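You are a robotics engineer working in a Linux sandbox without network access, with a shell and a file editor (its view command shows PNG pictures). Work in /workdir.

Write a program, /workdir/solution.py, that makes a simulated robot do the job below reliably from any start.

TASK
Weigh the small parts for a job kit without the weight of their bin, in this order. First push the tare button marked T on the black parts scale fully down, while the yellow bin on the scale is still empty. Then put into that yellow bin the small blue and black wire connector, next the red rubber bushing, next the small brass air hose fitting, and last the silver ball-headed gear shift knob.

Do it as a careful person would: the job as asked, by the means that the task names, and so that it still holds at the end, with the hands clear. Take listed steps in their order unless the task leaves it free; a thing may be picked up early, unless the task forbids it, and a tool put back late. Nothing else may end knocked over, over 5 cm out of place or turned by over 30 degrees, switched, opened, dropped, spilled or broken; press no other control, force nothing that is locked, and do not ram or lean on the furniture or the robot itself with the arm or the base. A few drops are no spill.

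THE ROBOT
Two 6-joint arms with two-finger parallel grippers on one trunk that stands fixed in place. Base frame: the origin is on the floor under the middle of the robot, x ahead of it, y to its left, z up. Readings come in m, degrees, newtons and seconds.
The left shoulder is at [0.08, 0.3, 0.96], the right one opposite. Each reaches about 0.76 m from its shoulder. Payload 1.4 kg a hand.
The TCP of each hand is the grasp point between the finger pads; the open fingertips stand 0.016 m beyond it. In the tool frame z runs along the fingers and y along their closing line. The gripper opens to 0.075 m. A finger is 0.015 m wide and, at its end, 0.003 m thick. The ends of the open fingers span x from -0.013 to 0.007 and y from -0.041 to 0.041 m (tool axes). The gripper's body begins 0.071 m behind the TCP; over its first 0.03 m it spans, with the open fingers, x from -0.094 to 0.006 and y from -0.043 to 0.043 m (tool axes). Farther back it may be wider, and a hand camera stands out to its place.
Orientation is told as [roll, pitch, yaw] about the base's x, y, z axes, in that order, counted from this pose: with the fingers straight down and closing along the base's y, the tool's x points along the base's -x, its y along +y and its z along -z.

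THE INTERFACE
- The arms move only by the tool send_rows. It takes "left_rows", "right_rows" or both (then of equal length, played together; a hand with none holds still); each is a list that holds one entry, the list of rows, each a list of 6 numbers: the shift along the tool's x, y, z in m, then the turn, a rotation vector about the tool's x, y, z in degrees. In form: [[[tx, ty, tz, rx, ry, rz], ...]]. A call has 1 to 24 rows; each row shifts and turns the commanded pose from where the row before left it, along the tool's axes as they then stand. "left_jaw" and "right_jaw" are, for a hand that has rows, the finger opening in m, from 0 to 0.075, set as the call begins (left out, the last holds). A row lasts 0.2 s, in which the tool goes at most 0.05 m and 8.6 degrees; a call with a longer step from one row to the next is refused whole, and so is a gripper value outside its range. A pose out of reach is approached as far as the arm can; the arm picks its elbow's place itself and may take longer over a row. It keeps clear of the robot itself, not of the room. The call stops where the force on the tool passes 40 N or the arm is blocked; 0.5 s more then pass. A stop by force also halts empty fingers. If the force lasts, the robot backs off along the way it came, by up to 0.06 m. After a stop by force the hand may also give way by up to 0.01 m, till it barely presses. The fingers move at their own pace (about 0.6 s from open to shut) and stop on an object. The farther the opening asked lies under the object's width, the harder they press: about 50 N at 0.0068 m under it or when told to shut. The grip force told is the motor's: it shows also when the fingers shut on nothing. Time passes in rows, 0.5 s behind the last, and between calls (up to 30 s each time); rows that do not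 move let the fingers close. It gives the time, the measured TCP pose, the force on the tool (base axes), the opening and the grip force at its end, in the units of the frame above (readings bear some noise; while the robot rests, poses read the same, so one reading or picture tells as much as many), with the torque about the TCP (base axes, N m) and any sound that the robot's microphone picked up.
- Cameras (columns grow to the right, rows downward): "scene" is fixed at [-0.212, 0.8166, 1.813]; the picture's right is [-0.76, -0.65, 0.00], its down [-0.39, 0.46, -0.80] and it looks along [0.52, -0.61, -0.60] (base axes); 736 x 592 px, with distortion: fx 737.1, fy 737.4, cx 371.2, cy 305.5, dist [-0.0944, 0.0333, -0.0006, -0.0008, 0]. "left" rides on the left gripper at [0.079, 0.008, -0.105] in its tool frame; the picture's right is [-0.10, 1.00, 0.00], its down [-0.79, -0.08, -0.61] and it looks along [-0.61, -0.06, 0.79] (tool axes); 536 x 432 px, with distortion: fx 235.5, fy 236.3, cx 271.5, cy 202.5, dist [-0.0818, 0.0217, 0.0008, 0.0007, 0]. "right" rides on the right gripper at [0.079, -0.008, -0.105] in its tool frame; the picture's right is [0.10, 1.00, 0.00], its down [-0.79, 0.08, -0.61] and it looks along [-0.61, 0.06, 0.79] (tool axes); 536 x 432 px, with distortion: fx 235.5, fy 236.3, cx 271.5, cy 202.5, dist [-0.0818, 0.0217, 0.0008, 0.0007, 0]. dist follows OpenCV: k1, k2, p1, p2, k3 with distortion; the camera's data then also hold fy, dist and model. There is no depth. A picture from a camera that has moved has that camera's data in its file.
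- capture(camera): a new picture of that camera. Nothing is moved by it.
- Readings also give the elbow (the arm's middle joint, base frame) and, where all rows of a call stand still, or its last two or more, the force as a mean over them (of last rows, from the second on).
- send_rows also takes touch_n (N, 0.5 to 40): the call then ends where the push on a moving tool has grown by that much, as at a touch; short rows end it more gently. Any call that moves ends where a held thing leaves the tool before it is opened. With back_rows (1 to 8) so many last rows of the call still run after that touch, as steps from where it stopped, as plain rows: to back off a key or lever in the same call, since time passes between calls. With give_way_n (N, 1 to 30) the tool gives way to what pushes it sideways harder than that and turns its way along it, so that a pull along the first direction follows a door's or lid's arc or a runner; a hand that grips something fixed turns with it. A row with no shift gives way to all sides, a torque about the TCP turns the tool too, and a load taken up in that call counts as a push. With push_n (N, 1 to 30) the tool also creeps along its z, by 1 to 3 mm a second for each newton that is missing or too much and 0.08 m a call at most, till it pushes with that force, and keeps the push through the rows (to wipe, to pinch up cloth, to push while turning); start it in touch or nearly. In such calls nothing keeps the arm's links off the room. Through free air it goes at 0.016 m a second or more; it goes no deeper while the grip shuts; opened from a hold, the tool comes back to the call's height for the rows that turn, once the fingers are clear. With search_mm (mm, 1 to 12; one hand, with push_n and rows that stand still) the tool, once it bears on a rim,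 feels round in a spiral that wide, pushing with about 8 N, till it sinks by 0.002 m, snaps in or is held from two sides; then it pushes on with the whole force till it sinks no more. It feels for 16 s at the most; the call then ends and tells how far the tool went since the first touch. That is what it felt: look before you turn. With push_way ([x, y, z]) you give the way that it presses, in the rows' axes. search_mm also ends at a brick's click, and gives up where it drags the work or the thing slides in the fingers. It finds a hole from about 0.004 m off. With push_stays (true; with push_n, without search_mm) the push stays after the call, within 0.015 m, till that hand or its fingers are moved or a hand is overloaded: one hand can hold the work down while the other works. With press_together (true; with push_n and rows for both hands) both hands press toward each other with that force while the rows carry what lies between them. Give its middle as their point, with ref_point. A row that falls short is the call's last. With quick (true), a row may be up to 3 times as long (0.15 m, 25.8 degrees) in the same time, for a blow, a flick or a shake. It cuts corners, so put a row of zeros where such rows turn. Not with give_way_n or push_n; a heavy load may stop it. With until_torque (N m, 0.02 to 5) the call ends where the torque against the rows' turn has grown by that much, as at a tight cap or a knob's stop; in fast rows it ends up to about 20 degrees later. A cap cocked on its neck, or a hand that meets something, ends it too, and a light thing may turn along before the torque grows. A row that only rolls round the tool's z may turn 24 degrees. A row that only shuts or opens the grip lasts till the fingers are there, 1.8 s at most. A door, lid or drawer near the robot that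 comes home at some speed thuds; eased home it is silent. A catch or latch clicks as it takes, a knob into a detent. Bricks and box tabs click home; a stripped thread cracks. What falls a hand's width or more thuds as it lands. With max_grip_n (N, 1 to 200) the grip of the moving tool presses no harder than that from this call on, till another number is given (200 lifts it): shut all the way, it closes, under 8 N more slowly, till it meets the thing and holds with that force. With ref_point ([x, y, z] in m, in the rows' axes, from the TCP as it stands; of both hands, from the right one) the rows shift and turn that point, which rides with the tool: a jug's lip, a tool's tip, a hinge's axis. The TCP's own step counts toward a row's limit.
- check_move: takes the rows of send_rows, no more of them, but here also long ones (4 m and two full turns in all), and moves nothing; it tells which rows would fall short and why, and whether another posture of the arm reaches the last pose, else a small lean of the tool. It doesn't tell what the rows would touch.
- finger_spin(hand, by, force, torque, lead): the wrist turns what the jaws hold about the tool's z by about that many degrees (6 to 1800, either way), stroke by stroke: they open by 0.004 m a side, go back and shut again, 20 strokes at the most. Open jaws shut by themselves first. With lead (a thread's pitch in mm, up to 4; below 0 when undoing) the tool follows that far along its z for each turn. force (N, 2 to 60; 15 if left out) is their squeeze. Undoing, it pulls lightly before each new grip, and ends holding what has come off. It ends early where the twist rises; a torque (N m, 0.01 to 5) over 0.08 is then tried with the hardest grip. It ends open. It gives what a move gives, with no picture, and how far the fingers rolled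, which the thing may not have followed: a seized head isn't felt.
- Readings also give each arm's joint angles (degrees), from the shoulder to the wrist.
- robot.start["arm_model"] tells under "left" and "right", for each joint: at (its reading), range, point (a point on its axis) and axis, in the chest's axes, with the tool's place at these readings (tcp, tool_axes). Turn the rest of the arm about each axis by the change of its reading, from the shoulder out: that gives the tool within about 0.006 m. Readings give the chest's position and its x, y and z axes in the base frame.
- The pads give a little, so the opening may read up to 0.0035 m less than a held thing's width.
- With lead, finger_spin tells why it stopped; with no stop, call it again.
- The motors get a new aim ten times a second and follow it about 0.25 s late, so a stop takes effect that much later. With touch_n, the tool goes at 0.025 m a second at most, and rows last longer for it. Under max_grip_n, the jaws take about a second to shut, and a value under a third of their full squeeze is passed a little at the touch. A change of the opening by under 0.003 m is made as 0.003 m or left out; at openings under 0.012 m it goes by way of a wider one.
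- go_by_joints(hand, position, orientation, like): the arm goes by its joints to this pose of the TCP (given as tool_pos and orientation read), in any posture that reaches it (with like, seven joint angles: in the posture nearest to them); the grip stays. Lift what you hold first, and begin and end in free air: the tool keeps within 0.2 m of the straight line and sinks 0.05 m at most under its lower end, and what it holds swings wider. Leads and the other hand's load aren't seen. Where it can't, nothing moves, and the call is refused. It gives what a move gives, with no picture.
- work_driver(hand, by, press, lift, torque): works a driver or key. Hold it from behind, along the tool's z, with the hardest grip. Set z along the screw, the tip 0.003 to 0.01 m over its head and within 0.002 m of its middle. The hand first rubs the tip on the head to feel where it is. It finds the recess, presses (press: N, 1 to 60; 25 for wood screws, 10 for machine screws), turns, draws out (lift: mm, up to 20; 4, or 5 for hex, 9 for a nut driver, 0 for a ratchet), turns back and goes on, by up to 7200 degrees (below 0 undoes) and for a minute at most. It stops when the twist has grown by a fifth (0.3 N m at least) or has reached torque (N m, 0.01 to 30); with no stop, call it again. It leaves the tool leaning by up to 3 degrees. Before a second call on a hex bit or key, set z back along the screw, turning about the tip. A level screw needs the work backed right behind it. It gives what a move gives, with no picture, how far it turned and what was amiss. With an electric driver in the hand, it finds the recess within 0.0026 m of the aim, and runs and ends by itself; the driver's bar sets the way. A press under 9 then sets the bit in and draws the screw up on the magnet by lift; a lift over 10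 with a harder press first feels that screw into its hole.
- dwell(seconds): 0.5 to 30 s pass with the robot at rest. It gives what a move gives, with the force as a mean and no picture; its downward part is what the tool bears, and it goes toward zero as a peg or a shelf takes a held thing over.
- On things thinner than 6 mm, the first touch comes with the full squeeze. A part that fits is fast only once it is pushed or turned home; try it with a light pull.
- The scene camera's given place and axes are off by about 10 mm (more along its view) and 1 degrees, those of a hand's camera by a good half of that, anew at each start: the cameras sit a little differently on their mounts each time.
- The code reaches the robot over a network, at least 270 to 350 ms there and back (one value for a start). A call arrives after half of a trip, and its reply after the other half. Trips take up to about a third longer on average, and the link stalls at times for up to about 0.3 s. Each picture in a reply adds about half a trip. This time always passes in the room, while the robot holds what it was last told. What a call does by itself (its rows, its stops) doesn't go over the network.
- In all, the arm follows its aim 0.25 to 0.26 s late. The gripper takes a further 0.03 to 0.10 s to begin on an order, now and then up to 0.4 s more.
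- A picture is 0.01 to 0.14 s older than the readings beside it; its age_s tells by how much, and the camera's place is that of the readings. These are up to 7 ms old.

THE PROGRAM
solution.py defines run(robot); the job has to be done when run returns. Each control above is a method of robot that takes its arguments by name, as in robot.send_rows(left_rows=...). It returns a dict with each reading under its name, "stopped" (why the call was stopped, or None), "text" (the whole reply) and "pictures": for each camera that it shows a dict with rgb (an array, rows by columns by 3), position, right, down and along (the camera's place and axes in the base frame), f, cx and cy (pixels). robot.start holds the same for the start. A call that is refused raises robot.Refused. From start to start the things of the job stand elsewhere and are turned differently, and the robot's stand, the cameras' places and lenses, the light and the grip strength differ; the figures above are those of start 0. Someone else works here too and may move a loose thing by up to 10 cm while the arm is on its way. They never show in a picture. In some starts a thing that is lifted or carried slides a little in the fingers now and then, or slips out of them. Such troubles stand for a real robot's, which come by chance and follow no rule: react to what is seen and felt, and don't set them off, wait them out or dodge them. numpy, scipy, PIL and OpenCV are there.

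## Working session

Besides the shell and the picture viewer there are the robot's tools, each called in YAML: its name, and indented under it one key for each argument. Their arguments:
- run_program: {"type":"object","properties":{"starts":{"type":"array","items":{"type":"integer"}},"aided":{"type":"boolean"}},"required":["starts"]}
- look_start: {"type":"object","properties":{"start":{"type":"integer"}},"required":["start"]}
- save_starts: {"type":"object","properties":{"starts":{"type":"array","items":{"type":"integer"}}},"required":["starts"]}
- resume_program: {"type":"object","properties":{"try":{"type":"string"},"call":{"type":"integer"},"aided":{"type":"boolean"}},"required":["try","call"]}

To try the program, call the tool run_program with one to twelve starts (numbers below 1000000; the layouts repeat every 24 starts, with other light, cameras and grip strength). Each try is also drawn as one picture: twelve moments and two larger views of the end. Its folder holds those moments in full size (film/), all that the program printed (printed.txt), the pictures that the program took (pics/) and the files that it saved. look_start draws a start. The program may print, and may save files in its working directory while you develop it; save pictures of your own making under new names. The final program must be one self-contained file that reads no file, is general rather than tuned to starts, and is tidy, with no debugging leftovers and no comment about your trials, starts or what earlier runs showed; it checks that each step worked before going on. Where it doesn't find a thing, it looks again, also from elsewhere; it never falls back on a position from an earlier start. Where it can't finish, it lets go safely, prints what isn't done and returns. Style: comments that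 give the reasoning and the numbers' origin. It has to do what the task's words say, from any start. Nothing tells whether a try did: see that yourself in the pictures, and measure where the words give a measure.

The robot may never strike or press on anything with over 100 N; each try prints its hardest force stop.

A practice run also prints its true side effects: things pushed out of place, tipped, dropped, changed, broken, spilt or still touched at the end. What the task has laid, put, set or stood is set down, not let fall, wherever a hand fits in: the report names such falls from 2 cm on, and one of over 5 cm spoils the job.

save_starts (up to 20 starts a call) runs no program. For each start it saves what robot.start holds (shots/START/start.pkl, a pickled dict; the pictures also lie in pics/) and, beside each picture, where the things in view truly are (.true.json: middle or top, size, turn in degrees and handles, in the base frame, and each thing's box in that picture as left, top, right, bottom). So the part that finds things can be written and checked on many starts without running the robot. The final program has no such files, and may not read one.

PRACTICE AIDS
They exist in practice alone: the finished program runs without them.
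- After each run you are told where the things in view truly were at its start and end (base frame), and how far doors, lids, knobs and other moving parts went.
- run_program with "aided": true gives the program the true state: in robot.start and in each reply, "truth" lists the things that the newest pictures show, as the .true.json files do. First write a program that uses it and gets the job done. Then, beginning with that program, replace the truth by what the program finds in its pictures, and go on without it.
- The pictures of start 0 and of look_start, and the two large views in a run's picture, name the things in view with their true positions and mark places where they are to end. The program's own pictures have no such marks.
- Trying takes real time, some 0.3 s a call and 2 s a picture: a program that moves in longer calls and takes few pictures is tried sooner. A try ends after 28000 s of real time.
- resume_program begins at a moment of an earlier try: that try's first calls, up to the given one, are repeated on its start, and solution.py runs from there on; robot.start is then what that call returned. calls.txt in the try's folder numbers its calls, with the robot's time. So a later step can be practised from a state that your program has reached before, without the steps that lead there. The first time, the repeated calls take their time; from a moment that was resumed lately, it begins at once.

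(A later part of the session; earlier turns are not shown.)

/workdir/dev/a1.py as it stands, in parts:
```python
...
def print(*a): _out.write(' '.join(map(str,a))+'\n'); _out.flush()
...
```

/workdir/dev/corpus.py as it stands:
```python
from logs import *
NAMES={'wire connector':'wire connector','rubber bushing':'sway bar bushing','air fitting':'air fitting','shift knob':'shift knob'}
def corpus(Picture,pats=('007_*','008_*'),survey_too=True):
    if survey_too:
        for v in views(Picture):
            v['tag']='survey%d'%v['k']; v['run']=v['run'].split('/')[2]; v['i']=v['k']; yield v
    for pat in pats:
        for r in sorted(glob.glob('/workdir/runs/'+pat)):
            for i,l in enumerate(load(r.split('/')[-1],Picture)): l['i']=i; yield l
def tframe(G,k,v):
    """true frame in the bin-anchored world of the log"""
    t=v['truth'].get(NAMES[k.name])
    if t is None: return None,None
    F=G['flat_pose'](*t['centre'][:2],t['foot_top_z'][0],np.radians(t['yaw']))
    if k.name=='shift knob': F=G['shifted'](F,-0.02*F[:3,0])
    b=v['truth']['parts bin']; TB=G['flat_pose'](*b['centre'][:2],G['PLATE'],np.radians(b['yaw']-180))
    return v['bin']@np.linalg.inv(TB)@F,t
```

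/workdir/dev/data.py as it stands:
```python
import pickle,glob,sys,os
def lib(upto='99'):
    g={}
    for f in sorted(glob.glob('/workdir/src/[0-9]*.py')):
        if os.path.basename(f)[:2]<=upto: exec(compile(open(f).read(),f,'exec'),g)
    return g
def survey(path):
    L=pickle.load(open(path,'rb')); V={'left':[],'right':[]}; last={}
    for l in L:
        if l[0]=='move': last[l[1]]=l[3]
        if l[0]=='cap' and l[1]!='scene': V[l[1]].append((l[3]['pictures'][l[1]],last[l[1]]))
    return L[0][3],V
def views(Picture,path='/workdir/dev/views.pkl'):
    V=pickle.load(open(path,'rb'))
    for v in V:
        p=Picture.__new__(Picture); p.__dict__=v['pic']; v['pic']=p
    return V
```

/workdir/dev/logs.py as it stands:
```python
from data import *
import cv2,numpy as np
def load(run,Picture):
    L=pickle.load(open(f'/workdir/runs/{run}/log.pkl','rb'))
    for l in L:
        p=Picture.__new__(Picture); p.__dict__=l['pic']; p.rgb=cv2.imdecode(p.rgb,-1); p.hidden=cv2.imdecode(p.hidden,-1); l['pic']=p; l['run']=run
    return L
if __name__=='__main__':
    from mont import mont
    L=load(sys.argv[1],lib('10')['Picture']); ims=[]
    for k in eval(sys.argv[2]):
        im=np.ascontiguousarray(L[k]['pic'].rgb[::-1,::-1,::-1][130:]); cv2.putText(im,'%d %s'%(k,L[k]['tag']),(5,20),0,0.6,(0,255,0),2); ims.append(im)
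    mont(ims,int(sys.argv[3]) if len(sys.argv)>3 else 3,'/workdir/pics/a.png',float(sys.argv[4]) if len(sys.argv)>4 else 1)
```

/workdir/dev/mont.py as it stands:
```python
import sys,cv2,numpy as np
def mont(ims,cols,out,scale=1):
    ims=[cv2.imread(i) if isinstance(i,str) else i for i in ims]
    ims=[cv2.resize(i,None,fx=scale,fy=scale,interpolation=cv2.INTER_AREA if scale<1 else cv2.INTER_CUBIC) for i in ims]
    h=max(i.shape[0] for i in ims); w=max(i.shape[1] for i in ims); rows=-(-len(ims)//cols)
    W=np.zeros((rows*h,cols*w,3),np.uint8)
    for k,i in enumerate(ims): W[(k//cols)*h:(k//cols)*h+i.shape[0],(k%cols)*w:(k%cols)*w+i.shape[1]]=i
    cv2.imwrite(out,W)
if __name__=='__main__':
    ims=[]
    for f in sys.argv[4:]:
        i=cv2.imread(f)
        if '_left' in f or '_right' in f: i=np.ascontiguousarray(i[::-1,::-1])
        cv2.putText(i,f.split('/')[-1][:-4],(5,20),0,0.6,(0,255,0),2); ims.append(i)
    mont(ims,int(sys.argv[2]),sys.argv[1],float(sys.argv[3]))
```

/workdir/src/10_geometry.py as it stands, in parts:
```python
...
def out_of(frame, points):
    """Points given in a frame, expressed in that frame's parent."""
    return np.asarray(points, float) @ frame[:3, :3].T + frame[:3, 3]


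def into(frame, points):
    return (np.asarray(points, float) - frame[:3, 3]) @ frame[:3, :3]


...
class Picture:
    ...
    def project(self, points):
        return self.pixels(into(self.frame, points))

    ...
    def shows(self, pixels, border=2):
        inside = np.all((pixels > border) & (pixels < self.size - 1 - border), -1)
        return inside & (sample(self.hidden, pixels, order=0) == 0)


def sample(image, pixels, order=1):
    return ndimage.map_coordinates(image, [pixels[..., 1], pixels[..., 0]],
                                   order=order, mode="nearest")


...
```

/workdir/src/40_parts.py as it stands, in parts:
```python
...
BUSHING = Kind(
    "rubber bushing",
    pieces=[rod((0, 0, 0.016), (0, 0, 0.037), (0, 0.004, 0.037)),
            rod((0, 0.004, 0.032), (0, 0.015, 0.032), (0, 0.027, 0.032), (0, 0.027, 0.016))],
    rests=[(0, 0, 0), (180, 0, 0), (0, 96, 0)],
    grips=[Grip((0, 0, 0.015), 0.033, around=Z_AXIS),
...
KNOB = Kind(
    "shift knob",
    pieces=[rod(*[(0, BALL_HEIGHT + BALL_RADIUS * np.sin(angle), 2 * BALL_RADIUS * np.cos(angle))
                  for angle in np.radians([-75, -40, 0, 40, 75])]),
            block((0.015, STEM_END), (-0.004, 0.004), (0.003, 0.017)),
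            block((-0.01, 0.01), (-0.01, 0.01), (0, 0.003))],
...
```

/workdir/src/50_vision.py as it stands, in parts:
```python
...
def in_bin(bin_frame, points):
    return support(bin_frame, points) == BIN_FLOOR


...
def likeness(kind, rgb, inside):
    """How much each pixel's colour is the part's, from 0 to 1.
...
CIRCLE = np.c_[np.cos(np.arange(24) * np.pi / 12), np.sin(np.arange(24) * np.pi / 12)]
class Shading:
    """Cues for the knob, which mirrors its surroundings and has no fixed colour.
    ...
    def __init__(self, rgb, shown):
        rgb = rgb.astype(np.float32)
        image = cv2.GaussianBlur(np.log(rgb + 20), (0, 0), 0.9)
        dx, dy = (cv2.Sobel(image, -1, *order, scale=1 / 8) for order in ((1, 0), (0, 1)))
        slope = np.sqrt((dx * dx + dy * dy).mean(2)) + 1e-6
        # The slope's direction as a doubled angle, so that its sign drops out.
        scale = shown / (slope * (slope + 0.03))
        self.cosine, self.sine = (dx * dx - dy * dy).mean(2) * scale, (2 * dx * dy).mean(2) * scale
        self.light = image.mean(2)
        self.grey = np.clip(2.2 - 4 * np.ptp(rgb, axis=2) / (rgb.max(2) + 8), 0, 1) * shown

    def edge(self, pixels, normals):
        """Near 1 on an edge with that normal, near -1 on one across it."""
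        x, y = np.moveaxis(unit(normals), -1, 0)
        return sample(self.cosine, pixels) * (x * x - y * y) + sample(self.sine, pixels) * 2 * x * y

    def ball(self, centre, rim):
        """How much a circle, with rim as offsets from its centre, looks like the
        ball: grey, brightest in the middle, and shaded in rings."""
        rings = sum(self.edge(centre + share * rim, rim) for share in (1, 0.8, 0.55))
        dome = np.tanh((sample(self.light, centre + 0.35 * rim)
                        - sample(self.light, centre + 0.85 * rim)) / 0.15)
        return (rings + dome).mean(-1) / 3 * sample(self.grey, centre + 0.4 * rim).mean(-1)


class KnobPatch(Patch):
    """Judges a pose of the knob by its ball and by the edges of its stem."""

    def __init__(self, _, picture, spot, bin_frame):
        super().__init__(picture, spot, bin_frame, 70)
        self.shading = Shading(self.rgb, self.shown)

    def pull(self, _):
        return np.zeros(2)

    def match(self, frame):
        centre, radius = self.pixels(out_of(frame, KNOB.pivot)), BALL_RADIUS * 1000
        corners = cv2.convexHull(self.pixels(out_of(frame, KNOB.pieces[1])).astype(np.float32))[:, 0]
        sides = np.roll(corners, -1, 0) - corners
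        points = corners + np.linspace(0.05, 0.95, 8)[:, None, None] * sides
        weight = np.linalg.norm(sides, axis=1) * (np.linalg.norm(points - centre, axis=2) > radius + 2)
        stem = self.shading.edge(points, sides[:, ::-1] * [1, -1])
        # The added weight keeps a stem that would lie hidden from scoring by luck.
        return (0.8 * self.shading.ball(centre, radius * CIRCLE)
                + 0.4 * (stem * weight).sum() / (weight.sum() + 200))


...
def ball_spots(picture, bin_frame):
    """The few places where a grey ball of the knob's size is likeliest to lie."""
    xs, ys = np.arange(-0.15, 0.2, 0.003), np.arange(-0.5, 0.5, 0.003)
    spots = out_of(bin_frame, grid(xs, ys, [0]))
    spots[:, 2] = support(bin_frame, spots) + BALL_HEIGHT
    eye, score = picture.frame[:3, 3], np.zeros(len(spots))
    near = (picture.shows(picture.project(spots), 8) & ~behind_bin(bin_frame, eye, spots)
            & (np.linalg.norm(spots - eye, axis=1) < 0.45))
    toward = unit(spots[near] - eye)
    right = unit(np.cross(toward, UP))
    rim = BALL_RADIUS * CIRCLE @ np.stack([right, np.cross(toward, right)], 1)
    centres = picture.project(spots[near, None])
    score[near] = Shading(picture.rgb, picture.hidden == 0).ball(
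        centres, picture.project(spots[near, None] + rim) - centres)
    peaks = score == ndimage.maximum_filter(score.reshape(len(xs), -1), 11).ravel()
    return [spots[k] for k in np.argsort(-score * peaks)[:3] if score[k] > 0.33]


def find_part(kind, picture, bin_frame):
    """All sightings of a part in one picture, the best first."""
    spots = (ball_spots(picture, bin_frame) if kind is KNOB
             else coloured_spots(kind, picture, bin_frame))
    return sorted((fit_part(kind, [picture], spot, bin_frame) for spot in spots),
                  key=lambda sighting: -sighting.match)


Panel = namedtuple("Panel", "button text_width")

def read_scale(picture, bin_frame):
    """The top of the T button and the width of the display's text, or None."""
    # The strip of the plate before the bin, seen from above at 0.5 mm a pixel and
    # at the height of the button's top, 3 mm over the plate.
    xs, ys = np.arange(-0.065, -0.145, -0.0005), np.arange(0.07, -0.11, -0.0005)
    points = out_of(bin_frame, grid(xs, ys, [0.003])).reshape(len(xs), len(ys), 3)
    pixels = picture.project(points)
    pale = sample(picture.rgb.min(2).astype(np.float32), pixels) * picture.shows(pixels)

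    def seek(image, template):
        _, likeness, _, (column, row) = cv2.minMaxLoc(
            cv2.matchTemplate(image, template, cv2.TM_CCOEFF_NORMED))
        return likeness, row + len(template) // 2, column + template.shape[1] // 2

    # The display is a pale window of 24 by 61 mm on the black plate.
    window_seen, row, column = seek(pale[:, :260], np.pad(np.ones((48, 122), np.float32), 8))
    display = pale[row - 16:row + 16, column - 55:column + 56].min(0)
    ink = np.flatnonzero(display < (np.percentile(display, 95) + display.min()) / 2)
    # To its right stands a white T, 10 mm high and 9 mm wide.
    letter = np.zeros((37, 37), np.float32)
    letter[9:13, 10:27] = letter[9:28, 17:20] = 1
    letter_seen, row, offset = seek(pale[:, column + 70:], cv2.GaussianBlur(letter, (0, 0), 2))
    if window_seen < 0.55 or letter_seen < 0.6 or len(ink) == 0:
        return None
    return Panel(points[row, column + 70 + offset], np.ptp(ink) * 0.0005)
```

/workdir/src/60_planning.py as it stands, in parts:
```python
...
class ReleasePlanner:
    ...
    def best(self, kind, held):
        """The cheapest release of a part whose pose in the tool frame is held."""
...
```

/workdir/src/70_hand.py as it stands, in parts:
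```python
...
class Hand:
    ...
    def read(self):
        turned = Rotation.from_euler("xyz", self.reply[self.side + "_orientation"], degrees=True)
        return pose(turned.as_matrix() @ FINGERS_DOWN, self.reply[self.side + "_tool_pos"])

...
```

```bash
cd /workdir; ls runs | tail -4; cat runs/010_start7/out.txt; grep -v "look\|match" runs/010_start0/out.txt
```

```text
009_start7
010_start0
010_start4
010_start7
mount 0.99
mount 0.99
bin ([600, -62], np.float64(-1.2)) [0.598, -0.06, 0.986]
   look 0 left new  
   look 1 left new  
   look 2 right new  
   look 3 right new  
     ft knob match 0.85 credit 0.17 [33, 150, -1] yaw 29 tilt 0
     ft knob match 0.50 credit -0.18 [-127, 30, 17] yaw 95 tilt 0
     ft knob match 0.45 credit -0.23 [-130, 20, 17] yaw -116 tilt 0
     ft knob match 0.89 credit 0.21 [32, 148, -1] yaw 26 tilt 0
     ft knob match 0.47 credit -0.21 [10, 501, -1] yaw 74 tilt 0
     ft knob match 0.53 credit -0.15 [-129, -12, 17] yaw 111 tilt 0
     ft knob match 0.49 credit -0.19 [-127, 23, 17] yaw 97 tilt 0
     ft knob match 0.50 credit -0.18 [-127, -22, 17] yaw 108 tilt 0
     ft knob match 0.43 credit -0.25 [-113, -22, 16] yaw -74 tilt 80
     ft knob match 0.39 credit -0.29 [29, -410, -2] yaw -57 tilt 80
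  seek shift knob [32, 148, -1] yaw 26 tilt 0 pic 1 truth [29, 151, -1] yaw 26 tilt 0
     nnector match 0.70 credit 0.12 [-66, -206, -2] yaw 83 tilt 0
     nnector match 0.70 credit 0.12 [-66, -206, -2] yaw 83 tilt 0
     nnector match 0.86 credit 0.28 [-67, -204, -2] yaw 77 tilt 0
     nnector match 0.85 credit 0.27 [-66, -204, -2] yaw 75 tilt 0
     nnector match 0.87 credit 0.29 [-67, -205, -2] yaw 79 tilt 0
     nnector match 0.86 credit 0.28 [-67, -205, -2] yaw 78 tilt 0
  seek wire connector [-67, -205, -2] yaw 79 tilt 0 pic 3 truth [-67, -205, -1] yaw 78 tilt 0
     bushing match 0.65 credit -0.13 [-8, -157, -5] yaw -99 tilt 0
     bushing match 0.95 credit 0.17 [-8, -157, -5] yaw -71 tilt 0
     bushing match 0.95 credit 0.17 [-8, -157, -5] yaw -75 tilt 0
  seek rubber bushing [-8, -157, -5] yaw -75 tilt 0 pic 3 truth [-7, -156, -5] yaw 101 tilt 0
     fitting match 0.82 credit 0.09 [37, 288, 1] yaw -72 tilt 0
     fitting match 0.84 credit 0.11 [37, 287, 1] yaw -90 tilt 0
     fitting match 0.77 credit 0.04 [37, 292, 1] yaw -80 tilt 0
     fitting match 0.57 credit -0.16 [42, 300, -10] yaw -125 tilt 97
  seek air fitting [37, 287, 1] yaw -90 tilt 0 pic 1 truth [36, 288, 1] yaw 17 tilt 0
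   panel ([-104, -56, 3], 47)
   look 4 right new  120
   panel ([-105, -55, 3], 47)
   look 5 right new  109
   panel ([-105, -55, 3], 46)
  pressed right [-1, 2, -2] [2.6, 0.2, 7.7]
   look 6 right new  111
   panel ([-105, -55, 3], 28)
LOCATE wire connector clock 41.7
   look 7 right new connector 106
     nnector match 0.87 credit 0.46 [-67, -204, -2] yaw 81 tilt 0
     nnector match 0.86 credit 0.45 [-67, -204, -2] yaw 80 tilt 0
  seek wire connector [-67, -204, -2] yaw 81 tilt 0 pic 7 truth [-67, -205, -1] yaw 78 tilt 0
  located [-67, -205, -2] yaw 79 tilt 0 truth [-67, -205, -1] yaw 78 tilt 0
  plan price 3.5 w8 open32 right h38 t30 r-5 room40 cpu 15
   look 8 right new connector 94
   aim 0.86 [0, 1, 0]
   look 9 right new connector 84
   aim 0.83 [0, 0, 0]
   lower 0 err [0, 0, -2] [0, 0, 0] lag [2, -1, -6]
  gripped 0.0067 49.0
  set down right h-3 t41 r-3 room19 [-11, -53, 25] yaw 37 tilt 10 fall 10
   look 10 right new connector 44
   lower 0.0 err [0, -1, 1] [0, 0, 0] lag [1, 2, -4]
   look 11 right new connector 124
     nnector match 0.61 credit 0.27 [-7, -55, 19] yaw 39 tilt 0
     nnector match 0.55 credit 0.21 [-7, -55, 19] yaw 38 tilt 0
     nnector match 0.41 credit -0.17 [-38, 464, -8] yaw -45 tilt 90
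  seek wire connector [-7, -55, 19] yaw 39 tilt 0 pic 11 truth [-8, -54, 20] yaw 33 tilt 0
LOCATE rubber bushing clock 100.4
   look 12 right new bushing 106
     bushing match 0.96 credit 0.35 [-7, -157, -5] yaw -84 tilt 0
     bushing match 0.71 credit -0.07 [107, -55, -1] yaw 155 tilt 96
  seek rubber bushing [-7, -157, -5] yaw -84 tilt 0 pic 12 truth [-7, -156, -5] yaw 101 tilt 0
  located [-7, -157, -5] yaw -77 tilt 0 truth [-7, -156, -5] yaw 101 tilt 0
  plan price 3.0 w33 open57 right h7 t36 r-1 room44 cpu 5
   look 13 right new bushing 61
   aim 0.96 [-1, 1, -1]
   look 14 right new bushing 31
   aim 0.88 [0, 0, 0]
   lower 0 err [-1, 0, -1] [0, 0, 0] lag [0, -1, -7]
  gripped 0.0336 25.6
  set down right h22 t40 r22 room17 [12, 7, 22] yaw -81 tilt 15 fall 5
   look 15 right new bushing 65
   lower 0.0 err [-1, -2, 1] [0, 0, 0] lag [-1, 0, -4]
   look 16 right new bushing 105
     bushing match 0.83 credit 0.29 [13, 14, 16] yaw -69 tilt 0
  seek rubber bushing [13, 14, 16] yaw -69 tilt 0 pic 16 truth [13, 14, 17] yaw 97 tilt 0
LOCATE air fitting clock 149.7
   look 17 left new fitting 0
     fitting match 0.89 credit 0.33 [37, 288, 1] yaw -65 tilt 0
  seek air fitting [37, 288, 1] yaw -65 tilt 0 pic 17 truth [35, 288, 1] yaw 17 tilt 0
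  located [37, 288, 1] yaw -90 tilt 0 truth [35, 288, 1] yaw 17 tilt 0
  plan price 4.8 w11 open35 left h-7 t41 r1 room25 cpu 8
   look 18 left new fitting 25
   aim 0.79 [0, 1, -1]
   lower 0.025 err [2, 1, -16] [1, 2, 0] lag [2, 2, -7]
   look 19 left new fitting 22
   aim 0.84 [0, 0, 0]
   lower 0 err [0, -1, 2] [0, 0, 0] lag [-1, 2, -5]
  gripped 0.0156 26.6
  set down left h-58 t54 r25 room14 [20, 50, 25] yaw -155 tilt 21 fall 10
   look 20 left new fitting 100
   lower 0.0 err [-1, 2, -1] [0, 0, 0] lag [0, 1, -6]
   look 21 right new fitting 124
     fitting match 0.79 credit 0.30 [26, 59, 22] yaw -132 tilt 0
     fitting match 0.55 credit 0.06 [27, 59, 22] yaw -84 tilt 0
     fitting match 0.52 credit -0.14 [-34, 37, 11] yaw 82 tilt 97
     fitting match 0.48 credit -0.18 [-34, -60, 11] yaw 81 tilt 97
  seek air fitting [26, 59, 22] yaw -132 tilt 0 pic 21 truth [24, 58, 22] yaw -76 tilt 0
LOCATE shift knob clock 209.3
   look 22 left new knob 130
     ft knob match 0.94 credit 0.43 [29, 151, -1] yaw 26 tilt 0
     ft knob match 0.55 credit -0.13 [15, 162, -1] yaw -57 tilt 0
     ft knob match 0.46 credit -0.22 [143, 41, -2] yaw 49 tilt 80
  seek shift knob [29, 151, -1] yaw 26 tilt 0 pic 22 truth [28, 151, -1] yaw 26 tilt 0
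  located [29, 151, -1] yaw 28 tilt 0 truth [28, 151, -1] yaw 26 tilt 0
  plan price 6.4 w32 open56 left h-27 t41 r17 room21 cpu 3
   look 23 left new knob 114
   aim 0.85 [0, 0, 1]
   look 24 left new knob 97
   aim 0.61 [2, 5, -4]
   lower 0 err [0, -1, 0] [0, 0, 0] lag [2, 1, -10]
  gripped 0.0329 26.5
  set down left h-44 t49 r-45 room17 [-10, 49, 39] yaw 51 tilt 44 fall 21
   look 25 left new knob 79
   lower 0.0 err [0, 0, 0] [0, 0, 0] lag [3, -1, -2]
   look 26 right new knob 120
     ft knob match 0.53 credit -0.15 [-30, -100, -1] yaw 12 tilt 0
     ft knob match 0.51 credit -0.17 [122, 59, -1] yaw 91 tilt 0
     ft knob match 0.46 credit -0.22 [27, 190, -1] yaw 16 tilt 0
   look 27 right new knob 94
     ft knob match 0.81 credit 0.13 [94, -67, -1] yaw -147 tilt 0
     ft knob match 0.62 credit -0.06 [1, -143, -1] yaw -34 tilt 0
     ft knob match 0.52 credit -0.16 [-7, -127, -1] yaw 159 tilt 0
  seek shift knob [94, -67, -1] yaw -147 tilt 0 pic 27 truth [-11, 32, 20] yaw 29 tilt 0
LOCATE shift knob clock 265.8
   look 28 right new knob 46
     ft knob match 0.80 credit 0.29 [93, -67, -1] yaw -157 tilt 0
     ft knob match 0.53 credit -0.15 [192, 159, -2] yaw -59 tilt 80
  seek shift knob [93, -67, -1] yaw -157 tilt 0 pic 28 truth [-11, 32, 20] yaw 29 tilt 0
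  located [96, -68, -2] yaw -141 tilt 80 truth [-11, 32, 20] yaw 29 tilt 0
  plan None cpu 0
  plan None cpu 0
LOCATE shift knob clock 269.2
   look 29 right new knob 45
     ft knob match 0.80 credit 0.21 [93, -67, -1] yaw -156 tilt 0
     ft knob match 0.47 credit -0.21 [192, 160, -2] yaw -59 tilt 80
     ft knob match 0.39 credit -0.29 [109, 41, -1] yaw 153 tilt 0
  seek shift knob [93, -67, -1] yaw -156 tilt 0 pic 29 truth [-11, 32, 20] yaw 29 tilt 0
  located [93, -68, -1] yaw -157 tilt 0 truth [-11, 32, 20] yaw 29 tilt 0
  plan None cpu 0
  plan None cpu 0
LOCATE shift knob clock 272.2
   look 30 right new knob 44
     ft knob match 0.77 credit 0.10 [93, -68, -1] yaw -155 tilt 0
     ft knob match 0.51 credit -0.17 [191, 160, -2] yaw -60 tilt 80
  seek shift knob [93, -68, -1] yaw -155 tilt 0 pic 30 truth [-11, 32, 20] yaw 29 tilt 0
  located [93, -68, -1] yaw -155 tilt 0 truth [-11, 32, 20] yaw 29 tilt 0
  plan None cpu 0
  plan None cpu 0
LOCATE shift knob clock 275.4
   look 31 right new knob 45
     ft knob match 0.79 credit 0.04 [93, -68, -1] yaw -156 tilt 0
     ft knob match 0.49 credit -0.19 [195, 159, -1] yaw -44 tilt 0
  seek shift knob [93, -68, -1] yaw -156 tilt 0 pic 31 truth [-11, 32, 20] yaw 29 tilt 0
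  located [94, -68, -1] yaw -156 tilt 0 truth [-11, 32, 20] yaw 29 tilt 0
  plan None cpu 0
  plan None cpu 0
LOCATE shift knob clock 278.6
   look 32 right new knob 45
     ft knob match 0.77 credit -0.06 [93, -68, -1] yaw -156 tilt 0
     ft knob match 0.49 credit -0.19 [193, 159, -2] yaw -62 tilt 80
   look 33 right new knob 112
     ft knob match 0.52 credit -0.16 [120, 58, -1] yaw 91 tilt 0
     ft knob match 0.46 credit -0.22 [25, 189, -1] yaw 15 tilt 0
     ft knob match 0.41 credit -0.27 [0, 183, -2] yaw -5 tilt 80
   look 34 right new knob 94
     ft knob match 0.82 credit -0.01 [93, -66, -1] yaw -151 tilt 0
     ft knob match 0.62 credit -0.06 [1, -143, -1] yaw -35 tilt 0
     ft knob match 0.57 credit -0.11 [190, 160, -2] yaw -62 tilt 80
   look 35 left new knob 122
     ft knob match 0.48 credit -0.20 [-131, 21, 17] yaw -115 tilt 0
     ft knob match 0.47 credit -0.21 [-128, 29, 17] yaw 95 tilt 0
   look 36 left new knob 105
     ft knob match 0.49 credit -0.19 [11, 504, -1] yaw 72 tilt 0
   look 37 right new knob 130
     ft knob match 0.55 credit -0.13 [-130, -13, 17] yaw 104 tilt 0
     ft knob match 0.52 credit -0.16 [-128, 23, 17] yaw 98 tilt 0
     ft knob match 0.43 credit -0.25 [-146, -82, -1] yaw 93 tilt 0
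   look 38 right new knob 92
     ft knob match 0.51 credit -0.17 [-125, -20, 17] yaw 102 tilt 0
     ft knob match 0.48 credit -0.20 [4, -304, -1] yaw 24 tilt 0
     ft knob match 0.41 credit -0.27 [15, -415, -1] yaw -81 tilt 0
   look 39 left new knob 87
     ft knob match 0.62 credit -0.06 [98, -54, -1] yaw -126 tilt 0
     ft knob match 0.45 credit -0.23 [190, -215, -1] yaw 7 tilt 0
     ft knob match 0.44 credit -0.24 [110, 67, -1] yaw 141 tilt 0
   look 40 left new knob 138
     ft knob match 0.50 credit -0.18 [-107, -24, 16] yaw -104 tilt 80
     ft knob match 0.48 credit -0.20 [131, 3, -2] yaw -92 tilt 80
     ft knob match 0.45 credit -0.23 [124, -74, -1] yaw 61 tilt 0
   look 41 left new knob 121
     ft knob match 0.60 credit -0.08 [-81, 94, 16] yaw 21 tilt 80
     ft knob match 0.57 credit -0.04 [-14, 31, 20] yaw 28 tilt 0
     ft knob match 0.52 credit -0.16 [127, 48, -1] yaw 86 tilt 0
  seek shift knob [93, -66, -1] yaw -151 tilt 0 pic 34 truth [-11, 32, 20] yaw 29 tilt 0
  located [96, -69, -2] yaw -140 tilt 80 truth [-11, 32, 20] yaw 29 tilt 0
  plan None cpu 0
  plan None cpu 0
LOCATE shift knob clock 324.4
   look 42 right new knob 46
     ft knob match 0.83 credit -0.08 [97, -67, -1] yaw -142 tilt 0
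     ft knob match 0.47 credit -0.21 [88, 111, -1] yaw 123 tilt 0
     ft knob match 0.46 credit -0.22 [148, 181, -2] yaw -14 tilt 80
   look 43 right new knob 110
     ft knob match 0.53 credit -0.15 [122, 59, -1] yaw 91 tilt 0
     ft knob match 0.45 credit -0.23 [26, 189, -1] yaw 16 tilt 0
     ft knob match 0.43 credit -0.25 [-2, 183, -2] yaw -7 tilt 80
   look 44 right new knob 94
     ft knob match 0.82 credit -0.09 [96, -67, -2] yaw -139 tilt 80
     ft knob match 0.62 credit -0.06 [2, -143, -1] yaw -35 tilt 0
     ft knob match 0.51 credit -0.17 [116, 54, -1] yaw 121 tilt 0
   look 45 left new knob 127
     ft knob match 0.48 credit -0.20 [-125, -14, 17] yaw -102 tilt 0
     ft knob match 0.47 credit -0.21 [-123, 17, 16] yaw -101 tilt 80
     ft knob match 0.40 credit -0.28 [-146, 99, -1] yaw -96 tilt 0
   look 46 left new knob 105
     ft knob match 0.44 credit -0.24 [11, 503, -1] yaw 73 tilt 0
   look 47 right new knob 134
     ft knob match 0.58 credit -0.10 [-128, -12, 17] yaw 98 tilt 0
     ft knob match 0.52 credit -0.16 [-127, 24, 17] yaw 98 tilt 0
   look 48 right new knob 91
     ft knob match 0.50 credit -0.18 [6, -304, -1] yaw 22 tilt 0
     ft knob match 0.48 credit -0.20 [-129, -21, 17] yaw 109 tilt 0
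     ft knob match 0.43 credit -0.25 [15, -417, -1] yaw -82 tilt 0
   look 49 left new knob 110
     ft knob match 0.55 credit -0.13 [115, 9, -1] yaw -122 tilt 0
     ft knob match 0.49 credit -0.19 [124, 43, -2] yaw -100 tilt 80
     ft knob match 0.47 credit -0.21 [-74, 70, 17] yaw 50 tilt 0
   look 50 left new knob 140
     ft knob match 0.49 credit -0.19 [-108, -22, 17] yaw -110 tilt 0
     ft knob match 0.46 credit -0.22 [131, 1, -2] yaw -93 tilt 80
     ft knob match 0.46 credit -0.22 [125, -74, -1] yaw 65 tilt 0
   look 51 left new knob 120
     ft knob match 0.61 credit 0.00 [-13, 31, 20] yaw 32 tilt 0
     ft knob match 0.60 credit -0.08 [-84, 93, 16] yaw 21 tilt 80
     ft knob match 0.50 credit -0.18 [126, 50, -1] yaw 84 tilt 0
  seek shift knob [-13, 31, 20] yaw 32 tilt 0 pic 51 truth [-11, 32, 20] yaw 29 tilt 0
   look 52 right new knob 127
     ft knob match 0.55 credit -0.13 [-31, -100, -1] yaw 13 tilt 0
     ft knob match 0.50 credit -0.18 [121, 60, -1] yaw 94 tilt 0
     ft knob match 0.45 credit -0.23 [25, 190, -1] yaw 16 tilt 0
   look 53 right new knob 94
     ft knob match 0.82 credit -0.26 [96, -67, -2] yaw -139 tilt 80
     ft knob match 0.61 credit -0.07 [1, -143, -1] yaw -36 tilt 0
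     ft knob match 0.49 credit -0.19 [116, 54, -1] yaw 121 tilt 0
   look 54 left new knob 130
     ft knob match 0.47 credit -0.21 [-116, 25, 17] yaw 72 tilt 0
     ft knob match 0.46 credit -0.22 [-131, 21, 17] yaw -115 tilt 0
   look 55 left new knob 105
     ft knob match 0.47 credit -0.21 [11, 504, -1] yaw 74 tilt 0
   look 56 right new knob 130
     ft knob match 0.56 credit -0.12 [-131, -13, 17] yaw 106 tilt 0
     ft knob match 0.53 credit -0.15 [-128, 23, 17] yaw 96 tilt 0
   look 57 right new knob 92
     ft knob match 0.50 credit -0.18 [5, -305, -1] yaw 22 tilt 0
     ft knob match 0.49 credit -0.19 [-129, -21, 17] yaw 111 tilt 0
     ft knob match 0.43 credit -0.25 [16, -417, -1] yaw -82 tilt 0
   look 58 left new knob 141
     ft knob match 0.51 credit -0.17 [-108, -22, 17] yaw -113 tilt 0
     ft knob match 0.47 credit -0.21 [124, -75, -1] yaw 64 tilt 0
     ft knob match 0.46 credit -0.22 [132, 1, -2] yaw -97 tilt 80
   look 59 left new knob 118
     ft knob match 0.58 credit -0.10 [-83, 94, 16] yaw 19 tilt 80
     ft knob match 0.53 credit 0.09 [-13, 31, 20] yaw 30 tilt 0
     ft knob match 0.52 credit -0.16 [127, 46, -1] yaw 84 tilt 0
  seek shift knob [-13, 31, 20] yaw 30 tilt 0 pic 59 truth [-11, 32, 20] yaw 29 tilt 0
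  located [-14, 31, 20] yaw 31 tilt 0 truth [-11, 32, 20] yaw 29 tilt 0
  plan None cpu 0
  plan None cpu 0
END 429.8 bin [0.598, -0.06, 0.985] -180.0
mount 0.99
mount 0.99
bin ([599, 40], np.float64(-0.1)) [0.598, 0.04, 0.986]
  seek shift knob [-24, 150, -1] yaw 104 tilt 0 pic 0 truth [-24, 152, -1] yaw 102 tilt 0
  seek wire connector [-107, -185, -2] yaw -1 tilt 0 pic 3 truth [-108, -186, -1] yaw -6 tilt 0
  seek rubber bushing [18, -187, -5] yaw -83 tilt 0 pic 3 truth [19, -186, -5] yaw 3 tilt 0
  seek air fitting [-83, 342, 1] yaw -86 tilt 0 pic 1 truth [-83, 344, 1] yaw -102 tilt 0
   panel ([-104, -55, 3], 48)
   panel ([-105, -55, 3], 46)
   panel ([-105, -55, 3], 46)
  pressed right [-3, 1, -1] [3.0, 2.0, 8.2]
   panel ([-105, -55, 3], 28)
LOCATE wire connector clock 41.4
  seek wire connector [-108, -186, -2] yaw -2 tilt 0 pic 7 truth [-108, -186, -1] yaw -6 tilt 0
  located [-107, -185, -2] yaw -1 tilt 0 truth [-108, -186, -1] yaw -6 tilt 0
  plan price 4.9 w8 open32 right h2 t35 r0 room51 cpu 9
   aim 0.87 [0, 0, 0]
   aim 0.87 [0, 0, 0]
   lower 0 err [0, 0, 1] [0, 0, 0] lag [1, -2, -1]
  gripped 0.0189 29.4
  set down right h7 t55 r0 room16 [5, -34, 28] yaw 3 tilt 19 fall 13
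   lower 0.0 err [0, 0, -2] [0, 0, 0] lag [0, 0, -8]
  seek wire connector [12, -36, 19] yaw 16 tilt 0 pic 11 truth [9, -35, 20] yaw 11 tilt 0
LOCATE rubber bushing clock 95.5
  seek rubber bushing [19, -187, -5] yaw -79 tilt 0 pic 12 truth [19, -186, -5] yaw 3 tilt 0
  located [19, -187, -5] yaw -72 tilt 0 truth [19, -186, -5] yaw 3 tilt 0
  plan price 4.7 w33 open57 right h6 t38 r0 room23 cpu 3
   aim 0.95 [-1, 0, -1]
   aim 0.93 [0, 0, 0]
   lower 0 err [0, 1, 1] [0, 0, 0] lag [1, -1, -5]
  gripped 0.027 28.3
  set down right h32 t51 r24 room6 [14, 10, 28] yaw -62 tilt 21 fall 12
   lower 0.0 err [-1, -1, -1] [0, 0, 0] lag [1, 0, -3]
  seek rubber bushing [18, 17, 16] yaw -87 tilt 0 pic 16 truth [18, 18, 17] yaw 13 tilt 0
LOCATE air fitting clock 150.9
  seek air fitting [-84, 343, 1] yaw -92 tilt 0 pic 17 truth [-83, 344, 1] yaw -102 tilt 0
  located [-83, 343, 1] yaw -85 tilt 0 truth [-83, 344, 1] yaw -102 tilt 0
  plan price 4.0 w11 open35 left h19 t38 r0 room56 cpu 15
   aim 0.86 [0, 4, 2]
   aim 0.86 [0, 0, 0]
   lower 0 err [0, -1, -2] [0, 0, 0] lag [1, 0, -5]
  gripped 0.0118 29.9
  set down left h-23 t38 r-22 room14 [-5, 51, 25] yaw -110 tilt 14 fall 10
   lower 0.0 err [0, 0, 1] [0, 0, 0] lag [-1, 1, -2]
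  seek air fitting [-6, 44, 22] yaw -67 tilt 0 pic 21 truth [-6, 45, 22] yaw -129 tilt 0
LOCATE shift knob clock 205.1
  seek shift knob [-23, 151, -1] yaw 100 tilt 0 pic 22 truth [-24, 152, -1] yaw 102 tilt 0
  located [-23, 151, -1] yaw 102 tilt 0 truth [-24, 152, -1] yaw 102 tilt 0
  plan price 4.2 w32 open56 left h-25 t41 r2 room46 cpu 5
   aim 0.89 [0, -1, 0]
   aim 0.73 [1, 2, -1]
   lower 0 err [0, 1, -1] [0, 0, 0] lag [1, 1, -5]
  gripped 0.0325 28.9
  set down left h-46 t49 r-33 room12 [-11, -14, 31] yaw 109 tilt 26 fall 13
   lower 0.0 err [-2, 1, -2] [0, 0, 0] lag [0, -2, -1]
  seek shift knob [-15, -16, 20] yaw 106 tilt 0 pic 26 truth [-18, -5, 26] yaw 107 tilt 13
END 254.2 bin [0.598, 0.04, 0.985] 180.0
```

```bash
cd /workdir/dev; python logs.py 010_start7 "[24,25,26,27,28,41]" 3 1
```

```text
(no output)
```

View /workdir/pics/a.png

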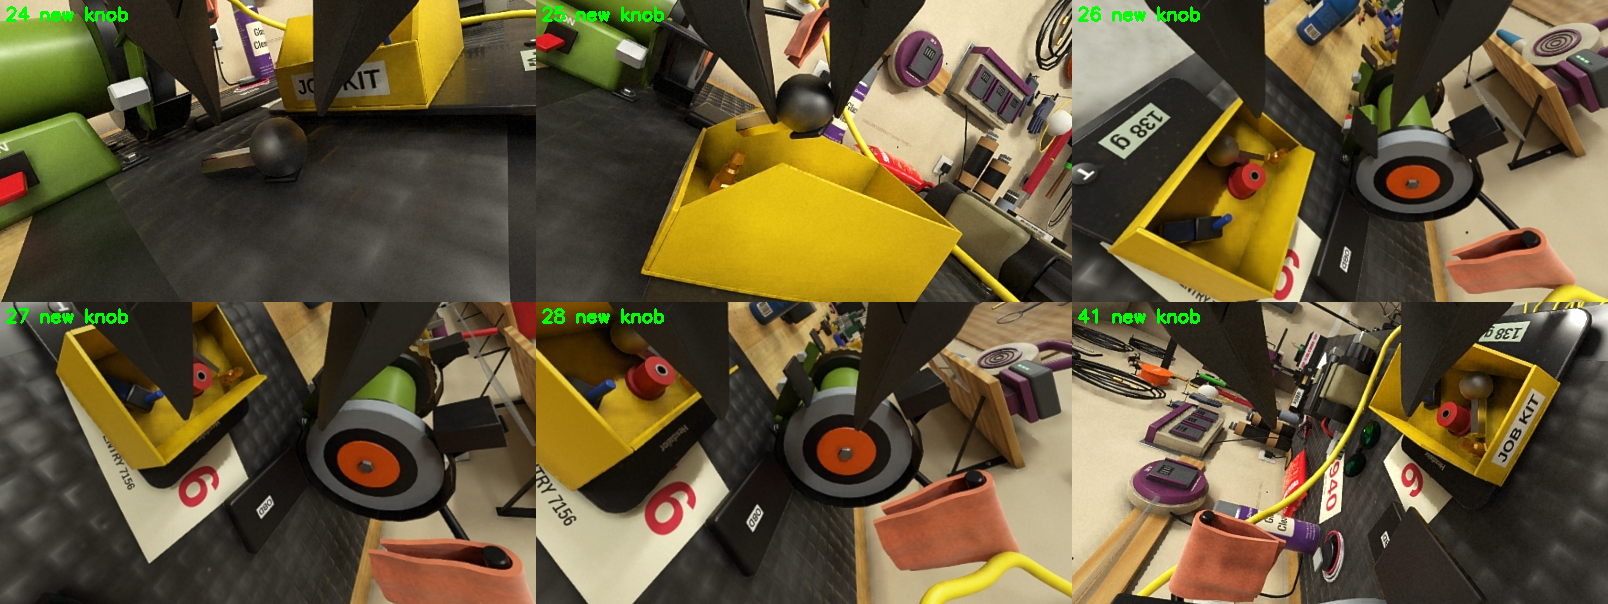

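```bash
cd /workdir; python - <<'E'
p='/workdir/src/50_vision.py'; s=open(p).read()
s=s.replace('''        self.grey = np.clip(2.2 - 4 * np.ptp(rgb, axis=2) / (rgb.max(2) + 8), 0, 1) * shown
''','''        self.grey = np.clip(2.2 - 4 * np.ptp(rgb, axis=2) / (rgb.max(2) + 8), 0, 1) * shown
        self.red, self.shown = likeness(BUSHING, rgb, False), shown.astype(np.float32)
''')
old=s[s.index("    def ball(self, centre, rim):"):s.index("class KnobPatch")]
new='''    def ball(self, centre, rim, inside):
        """How much a circle, with rim as offsets from its centre, looks like the
        ball: brightest in the middle, shaded in rings, and grey unless it mirrors
        the inside of the bin. Red rings are the bushing or printed digits."""
        def ring(image, share):
            return sample(image, centre + share * rim)

        rings = sum(self.edge(centre + share * rim, rim) for share in (1, 0.8, 0.55))
        dome = np.tanh((ring(self.light, 0.35) - ring(self.light, 0.85)) / 0.15)
        colour = np.where(inside, ring(self.shown, 0.4).mean(-1), ring(self.grey, 0.4).mean(-1))
        return (rings + dome).mean(-1) / 3 * colour * (1 - ring(self.red, 0.7).mean(-1)) ** 2


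'''
s=s.replace(old,new)
s=s.replace('''        self.shading = Shading(self.rgb, self.shown)
''','''        self.shading, self.inside = Shading(self.rgb, self.shown), in_bin(bin_frame, spot)
''')
s=s.replace("self.shading.ball(centre, radius * CIRCLE)","self.shading.ball(centre, radius * CIRCLE, self.inside)")
s=s.replace("picture.project(spots[near, None] + rim) - centres)","picture.project(spots[near, None] + rim) - centres, in_bin(bin_frame, spots[near]))")
open(p,'w').write(s)
E
cat dev/t3.py dev/v.sh
```

```text
from corpus import *; G=lib('50'); globals().update(G)
from collections import defaultdict
import time
from mont import mont
k=JOB_ORDER[int(sys.argv[1])]; S=defaultdict(list); bad=[]; t0=time.time(); n=0
def crop(pic,o,txt,h=.05):
    d=unit(o-pic.frame[:3,3]); ex=unit(np.cross(d,UP)); ey=np.cross(d,ex); xs=np.linspace(-h,h,130)
    im=cv2.remap(pic.rgb[:,:,::-1].copy(),pic.project(o+xs[None,:,None]*ex+xs[:,None,None]*ey).astype(np.float32),None,cv2.INTER_LINEAR)
    for j,t in enumerate(txt): cv2.putText(im,t,(2,10+12*j),0,0.36,(0,255,0),1)
    return im
for v in corpus(Picture,eval(sys.argv[2]) if len(sys.argv)>2 else ('007_*','008_*'),len(sys.argv)<3):
    pic=v['pic']; B=v['bin']; tag=v['tag'].split()[0]
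    if tag not in('lookout','park','hover','inspect','survey0','survey1','survey6','search'): continue
    F,t=tframe(G,k,v)
    if F is None: continue
    if tag=='hover' and not v['tag'].endswith(k.name): continue
    c=out_of(F,k.middle) if t['tilt']<5 else out_of(v['bin']@np.linalg.inv(flat_pose(*v['truth']['parts bin']['centre'][:2],PLATE,0)),t['centre'])
    pts=out_of(F,k.body); vis=(pic.shows(pic.project(pts))&~behind_bin(B,pic.frame[:3,3],pts)).mean()>0.9 and np.linalg.norm(c-pic.frame[:3,3])<0.4
    r=[aim_at(k,pic,F,B)] if tag=='hover' else find_part(k,pic,B); n+=1
    err=[np.linalg.norm((out_of(s.frame,k.middle)-c)[:3 if tag=='hover' else 2]) for s in r]; key='bin' if in_bin(B,c) else 'hover' if tag=='hover' else 'bench'; name='%s %s%d'%(v['run'][-7:].replace('start',''),v['side'][0],v['i'])
    for s,e in zip(r,err):
        if e>0.045:
            S['false'].append([s.match])
            if s.match>float(os.environ.get('F',.62)): bad.append(crop(pic,out_of(s.frame,k.middle),[name,'FALSE %.2f'%s.match]))
    if vis:
        good=[(s.match,e,s) for s,e in zip(r,err) if e<=0.045]
        if not good: S[key].append([0,np.nan,np.nan]); bad.append(crop(pic,c,[name,'MISS'])); continue
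        m,e,s=max(good,key=lambda g:g[0]); a=np.degrees(np.arccos(np.clip(s.frame[:3,0]@F[:3,0] if k in(CONNECTOR,KNOB) else s.frame[2,2],-1,1))) if t['tilt']<5 else 0
        S[key].append([m,e*1000,a])
        if m<float(os.environ.get('M',.55)) or e>0.007 or a>20: bad.append(crop(pic,c,[name,'%.2f %dmm %dd'%(m,e*1000,a)]))
for key,a in S.items():
    a=np.array(a); print(key,len(a),'match',np.percentile(a[:,0],[0,5,50,95,100]).round(2),*(['mm',np.nanpercentile(a[:,1],[50,90,100]).round(1),'deg',np.nanpercentile(a[:,2],[50,90,100]).round()] if key!='false' else []))
print('s/pic',round((time.time()-t0)/n,2),'bad',len(bad))
if bad: mont(bad[:48],12,'../pics/bad%s.png'%sys.argv[1])
rm -f ../pics/bad?.png; for k in "$@"; do echo $k; done | xargs -P2 -I{} sh -c 'OMP_NUM_THREADS=1 python t3.py {} $PATS > /tmp/o{} 2>&1'; for k in "$@"; do echo "-- $k"; cat /tmp/o$k; done; python -c "
import cv2,numpy as np,glob
cv2.imwrite('../pics/a.png',np.vstack([cv2.imread(f) for f in sorted(glob.glob('../pics/bad?.png'))]))"
```

```bash
cd /workdir/dev; ls -la views.pkl; sh v.sh 3; python - <<'E'
from corpus import *; G=lib('50'); globals().update(G)
for run,idx in [('010_start7',[26,27,28,33,39,41,51]),('010_start0',[26]),('010_start4',[26,27])]:
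    L=load(run,Picture)
    for i in idx:
        if i<len(L): l=L[i]; print(run,i,[(round(s.match,2),(into(l['bin'],out_of(s.frame,KNOB.middle))*1000).round().tolist()) for s in find_part(KNOB,l['pic'],l['bin'])])
E
```

```text
-rw-r--r-- 1 agent agent 118641943 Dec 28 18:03 views.pkl
-- 3
false 283 match [0.29 0.37 0.48 0.57 0.69]
bench 35 match [0.6  0.73 0.91 0.97 0.98] mm [ 2.5  4.6 36.7] deg [  4.  10. 147.]
hover 23 match [0.57 0.6  0.87 0.95 0.97] mm [2.1 3.5 6.1] deg [0. 0. 0.]
bin 7 match [0.78 0.8  0.92 0.98 0.99] mm [ 2.4 10.5 15.8] deg [0. 1. 2.]
s/pic 0.72 bad 5
010_start7 26 [(np.float64(0.62), [-10.0, 34.0, 20.0]), (np.float64(0.51), [122.0, 59.0, -1.0]), (np.float64(0.49), [-5.0, 35.0, 20.0])]
010_start7 27 [(np.float64(0.62), [1.0, -143.0, -1.0]), (np.float64(0.52), [-7.0, -127.0, -1.0]), (np.float64(0.49), [109.0, 47.0, -1.0])]
010_start7 28 [(np.float64(0.53), [192.0, 159.0, -2.0]), (np.float64(0.52), [-4.0, -38.0, 20.0]), (np.float64(0.48), [-5.0, 8.0, 20.0])]
010_start7 33 [(np.float64(0.64), [-10.0, 34.0, 20.0]), (np.float64(0.52), [120.0, 58.0, -1.0]), (np.float64(0.51), [-4.0, 33.0, 20.0])]
010_start7 39 [(np.float64(0.8), [-12.0, 33.0, 20.0]), (np.float64(0.49), [21.0, 51.0, 20.0]), (np.float64(0.45), [190.0, -215.0, -1.0])]
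010_start7 41 [(np.float64(0.77), [-12.0, 31.0, 20.0]), (np.float64(0.6), [-81.0, 94.0, 16.0]), (np.float64(0.52), [127.0, 48.0, -1.0])]
010_start7 51 [(np.float64(0.81), [-12.0, 31.0, 20.0]), (np.float64(0.6), [-84.0, 93.0, 16.0]), (np.float64(0.5), [126.0, 50.0, -1.0])]
010_start0 26 [(np.float64(0.88), [-15.0, -16.0, 20.0]), (np.float64(0.53), [-112.0, 12.0, 17.0]), (np.float64(0.47), [-109.0, -21.0, 17.0])]
010_start4 26 [(np.float64(0.92), [-8.0, -48.0, 20.0]), (np.float64(0.59), [-111.0, -40.0, 17.0]), (np.float64(0.49), [-11.0, 193.0, -1.0])]
```

View /workdir/pics/a.png

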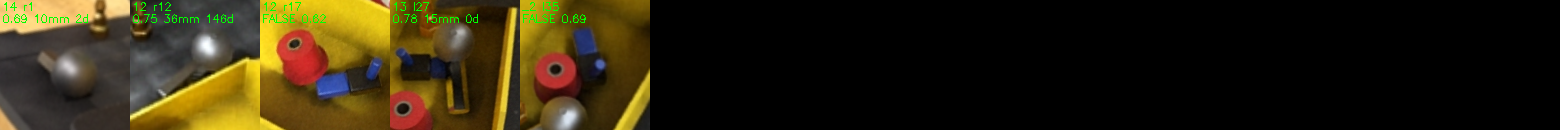

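```bash
cd /workdir; python - <<'E'
p='/workdir/src/50_vision.py'; s=open(p).read()
s=s.replace('Panel = namedtuple("Panel", "button text_width")','Panel = namedtuple("Panel", "button text text_width")')
s=s.replace('''    display = pale[row - 16:row + 16, column - 55:column + 56].min(0)
    ink = np.flatnonzero(display < (np.percentile(display, 95) + display.min()) / 2)
''','''    text = pale[row - 20:row + 21, column - 57:column + 58]
    darkest = text[4:-4, 2:-2].min(0)
    ink = np.flatnonzero(darkest < (np.percentile(darkest, 95) + darkest.min()) / 2)
''')
s=s.replace("column + 70 + offset], np.ptp","column + 70 + offset], text, np.ptp")
s+='''

def same_reading(first, second):
    """The correlation of two pictures of the display, where they fit best."""
    first, second = (cv2.GaussianBlur(panel.text, (0, 0), 1.5) for panel in (first, second))
    return cv2.matchTemplate(first, second[4:-4, 14:-14], cv2.TM_CCOEFF_NORMED).max()
'''
open(p,'w').write(s)
E
cd dev; cat > t5.py <<'E'
from corpus import *; G=lib('50'); globals().update(G)
from collections import defaultdict
from mont import mont
S=defaultdict(list); ims=[]; miss=0
for r in sorted(glob.glob('../runs/00[78]_*')+glob.glob('../runs/01*')):
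    L=load(r.split('/')[-1],Picture); P=[]
    for i,l in enumerate(L):
        if not l['truth'] or l['opening']<0.07 and i>7 or i<7: continue
        p=read_scale(l['pic'],l['bin']); b=np.array(l['truth']['parts bin']['centre'])
        n=sum(np.all(abs(np.array(l['truth'][m]['centre'])-b)[:2]<[.05,.09]) for m in NAMES.values() if m in l['truth'])
        if p: P.append((n,p,i)); ims.append((n,p.text))
        elif 'inspect' in l['tag']: miss+=1
    for a in P:
        for b in P:
            if a[2]<b[2] and b[0]-a[0] in(0,1): S[a[0],b[0]].append(same_reading(a[1],b[1]))
for k in sorted(S): print(k,len(S[k]),np.percentile(S[k],[0,5,50,95,100]).round(2))
print('miss',miss)
ims.sort(key=lambda x:x[0]); mont([cv2.cvtColor(t.astype(np.uint8),cv2.COLOR_GRAY2BGR) for n,t in ims],13,'../pics/a.png')
E
python t5.py
```

```text
(np.int64(0), np.int64(1)) 7 [0.56 0.56 0.58 0.61 0.62]
(np.int64(1), np.int64(1)) 1 [0.98 0.98 0.98 0.98 0.98]
(np.int64(1), np.int64(2)) 11 [0.67 0.68 0.69 0.71 0.71]
(np.int64(2), np.int64(3)) 13 [0.63 0.74 0.87 0.88 0.88]
(np.int64(3), np.int64(3)) 2 [0.95 0.95 0.97 0.98 0.98]
(np.int64(3), np.int64(4)) 34 [0.24 0.47 0.63 0.65 0.68]
(np.int64(4), np.int64(4)) 142 [0.67 0.88 0.94 1.   1.  ]
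miss 2
```

View /workdir/pics/a.png

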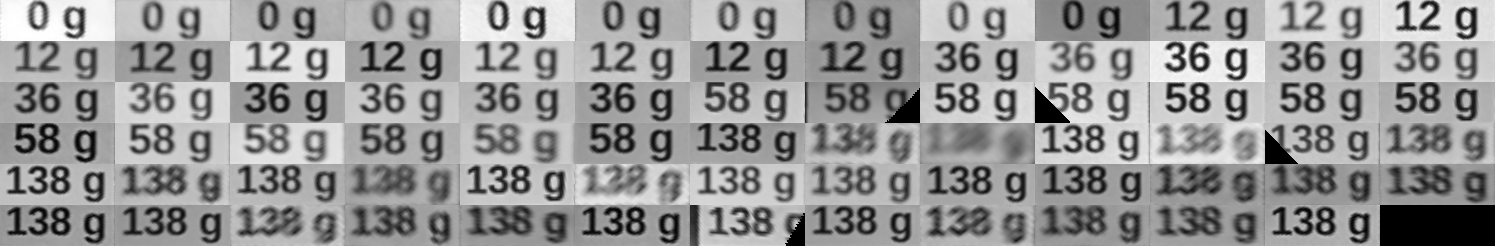

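```bash
cd /workdir; python - <<'E'
p='/workdir/src/50_vision.py'; s=open(p).read()
s=s[:s.index("def same_reading")]+'''def text_change(first, second):
    """How much two pictures of the display differ, over the worst digit."""
    first, second = (cv2.GaussianBlur(panel.text, (0, 0), 1.0) for panel in (first, second))
    second = second[4:-4, 14:-14]
    column, row = cv2.minMaxLoc(cv2.matchTemplate(first, second, cv2.TM_CCOEFF_NORMED))[3]
    first = first[row:row + second.shape[0], column:column + second.shape[1]]
    first, second = ((text - text.mean()) / text.std() for text in (first, second))
    return ndimage.uniform_filter1d(((first - second) ** 2).mean(0), 19).max()
'''
s=s.replace('''    pale = sample(picture.rgb.min(2).astype(np.float32), pixels) * picture.shows(pixels)
''','''    shown = picture.shows(pixels)
    pale = sample(picture.rgb.min(2).astype(np.float32), pixels) * shown
''')
s=s.replace('''    text = pale[row - 20:row + 21, column - 57:column + 58]
''','''    window = np.s_[row - 20:row + 21, column - 57:column + 58]
    text = pale[window]
''')
s=s.replace("if window_seen < 0.55 or letter_seen < 0.6 or len(ink) == 0:","if window_seen < 0.55 or letter_seen < 0.6 or len(ink) == 0 or not shown[window].all():")
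open(p,'w').write(s)
E
cd dev; sed -i 's/same_reading/text_change/; s/if p: P.append/if p and np.linalg.norm(l["pic"].frame[:3,3]-p.button)<0.33 and unit(l["pic"].frame[:3,3]-p.button)[2]>.6: P.append/' t5.py; python t5.py
```

```text
(np.int64(0), np.int64(1)) 6 [1.84 1.85 1.9  1.99 2.01]
(np.int64(1), np.int64(1)) 1 [0.07 0.07 0.07 0.07 0.07]
(np.int64(1), np.int64(2)) 10 [1.44 1.45 1.6  1.7  1.75]
(np.int64(2), np.int64(3)) 6 [0.75 0.76 0.84 0.9  0.91]
(np.int64(3), np.int64(4)) 11 [2.36 2.37 2.56 2.87 3.03]
(np.int64(4), np.int64(4)) 21 [0.01 0.02 0.19 0.21 0.21]
miss 10
```

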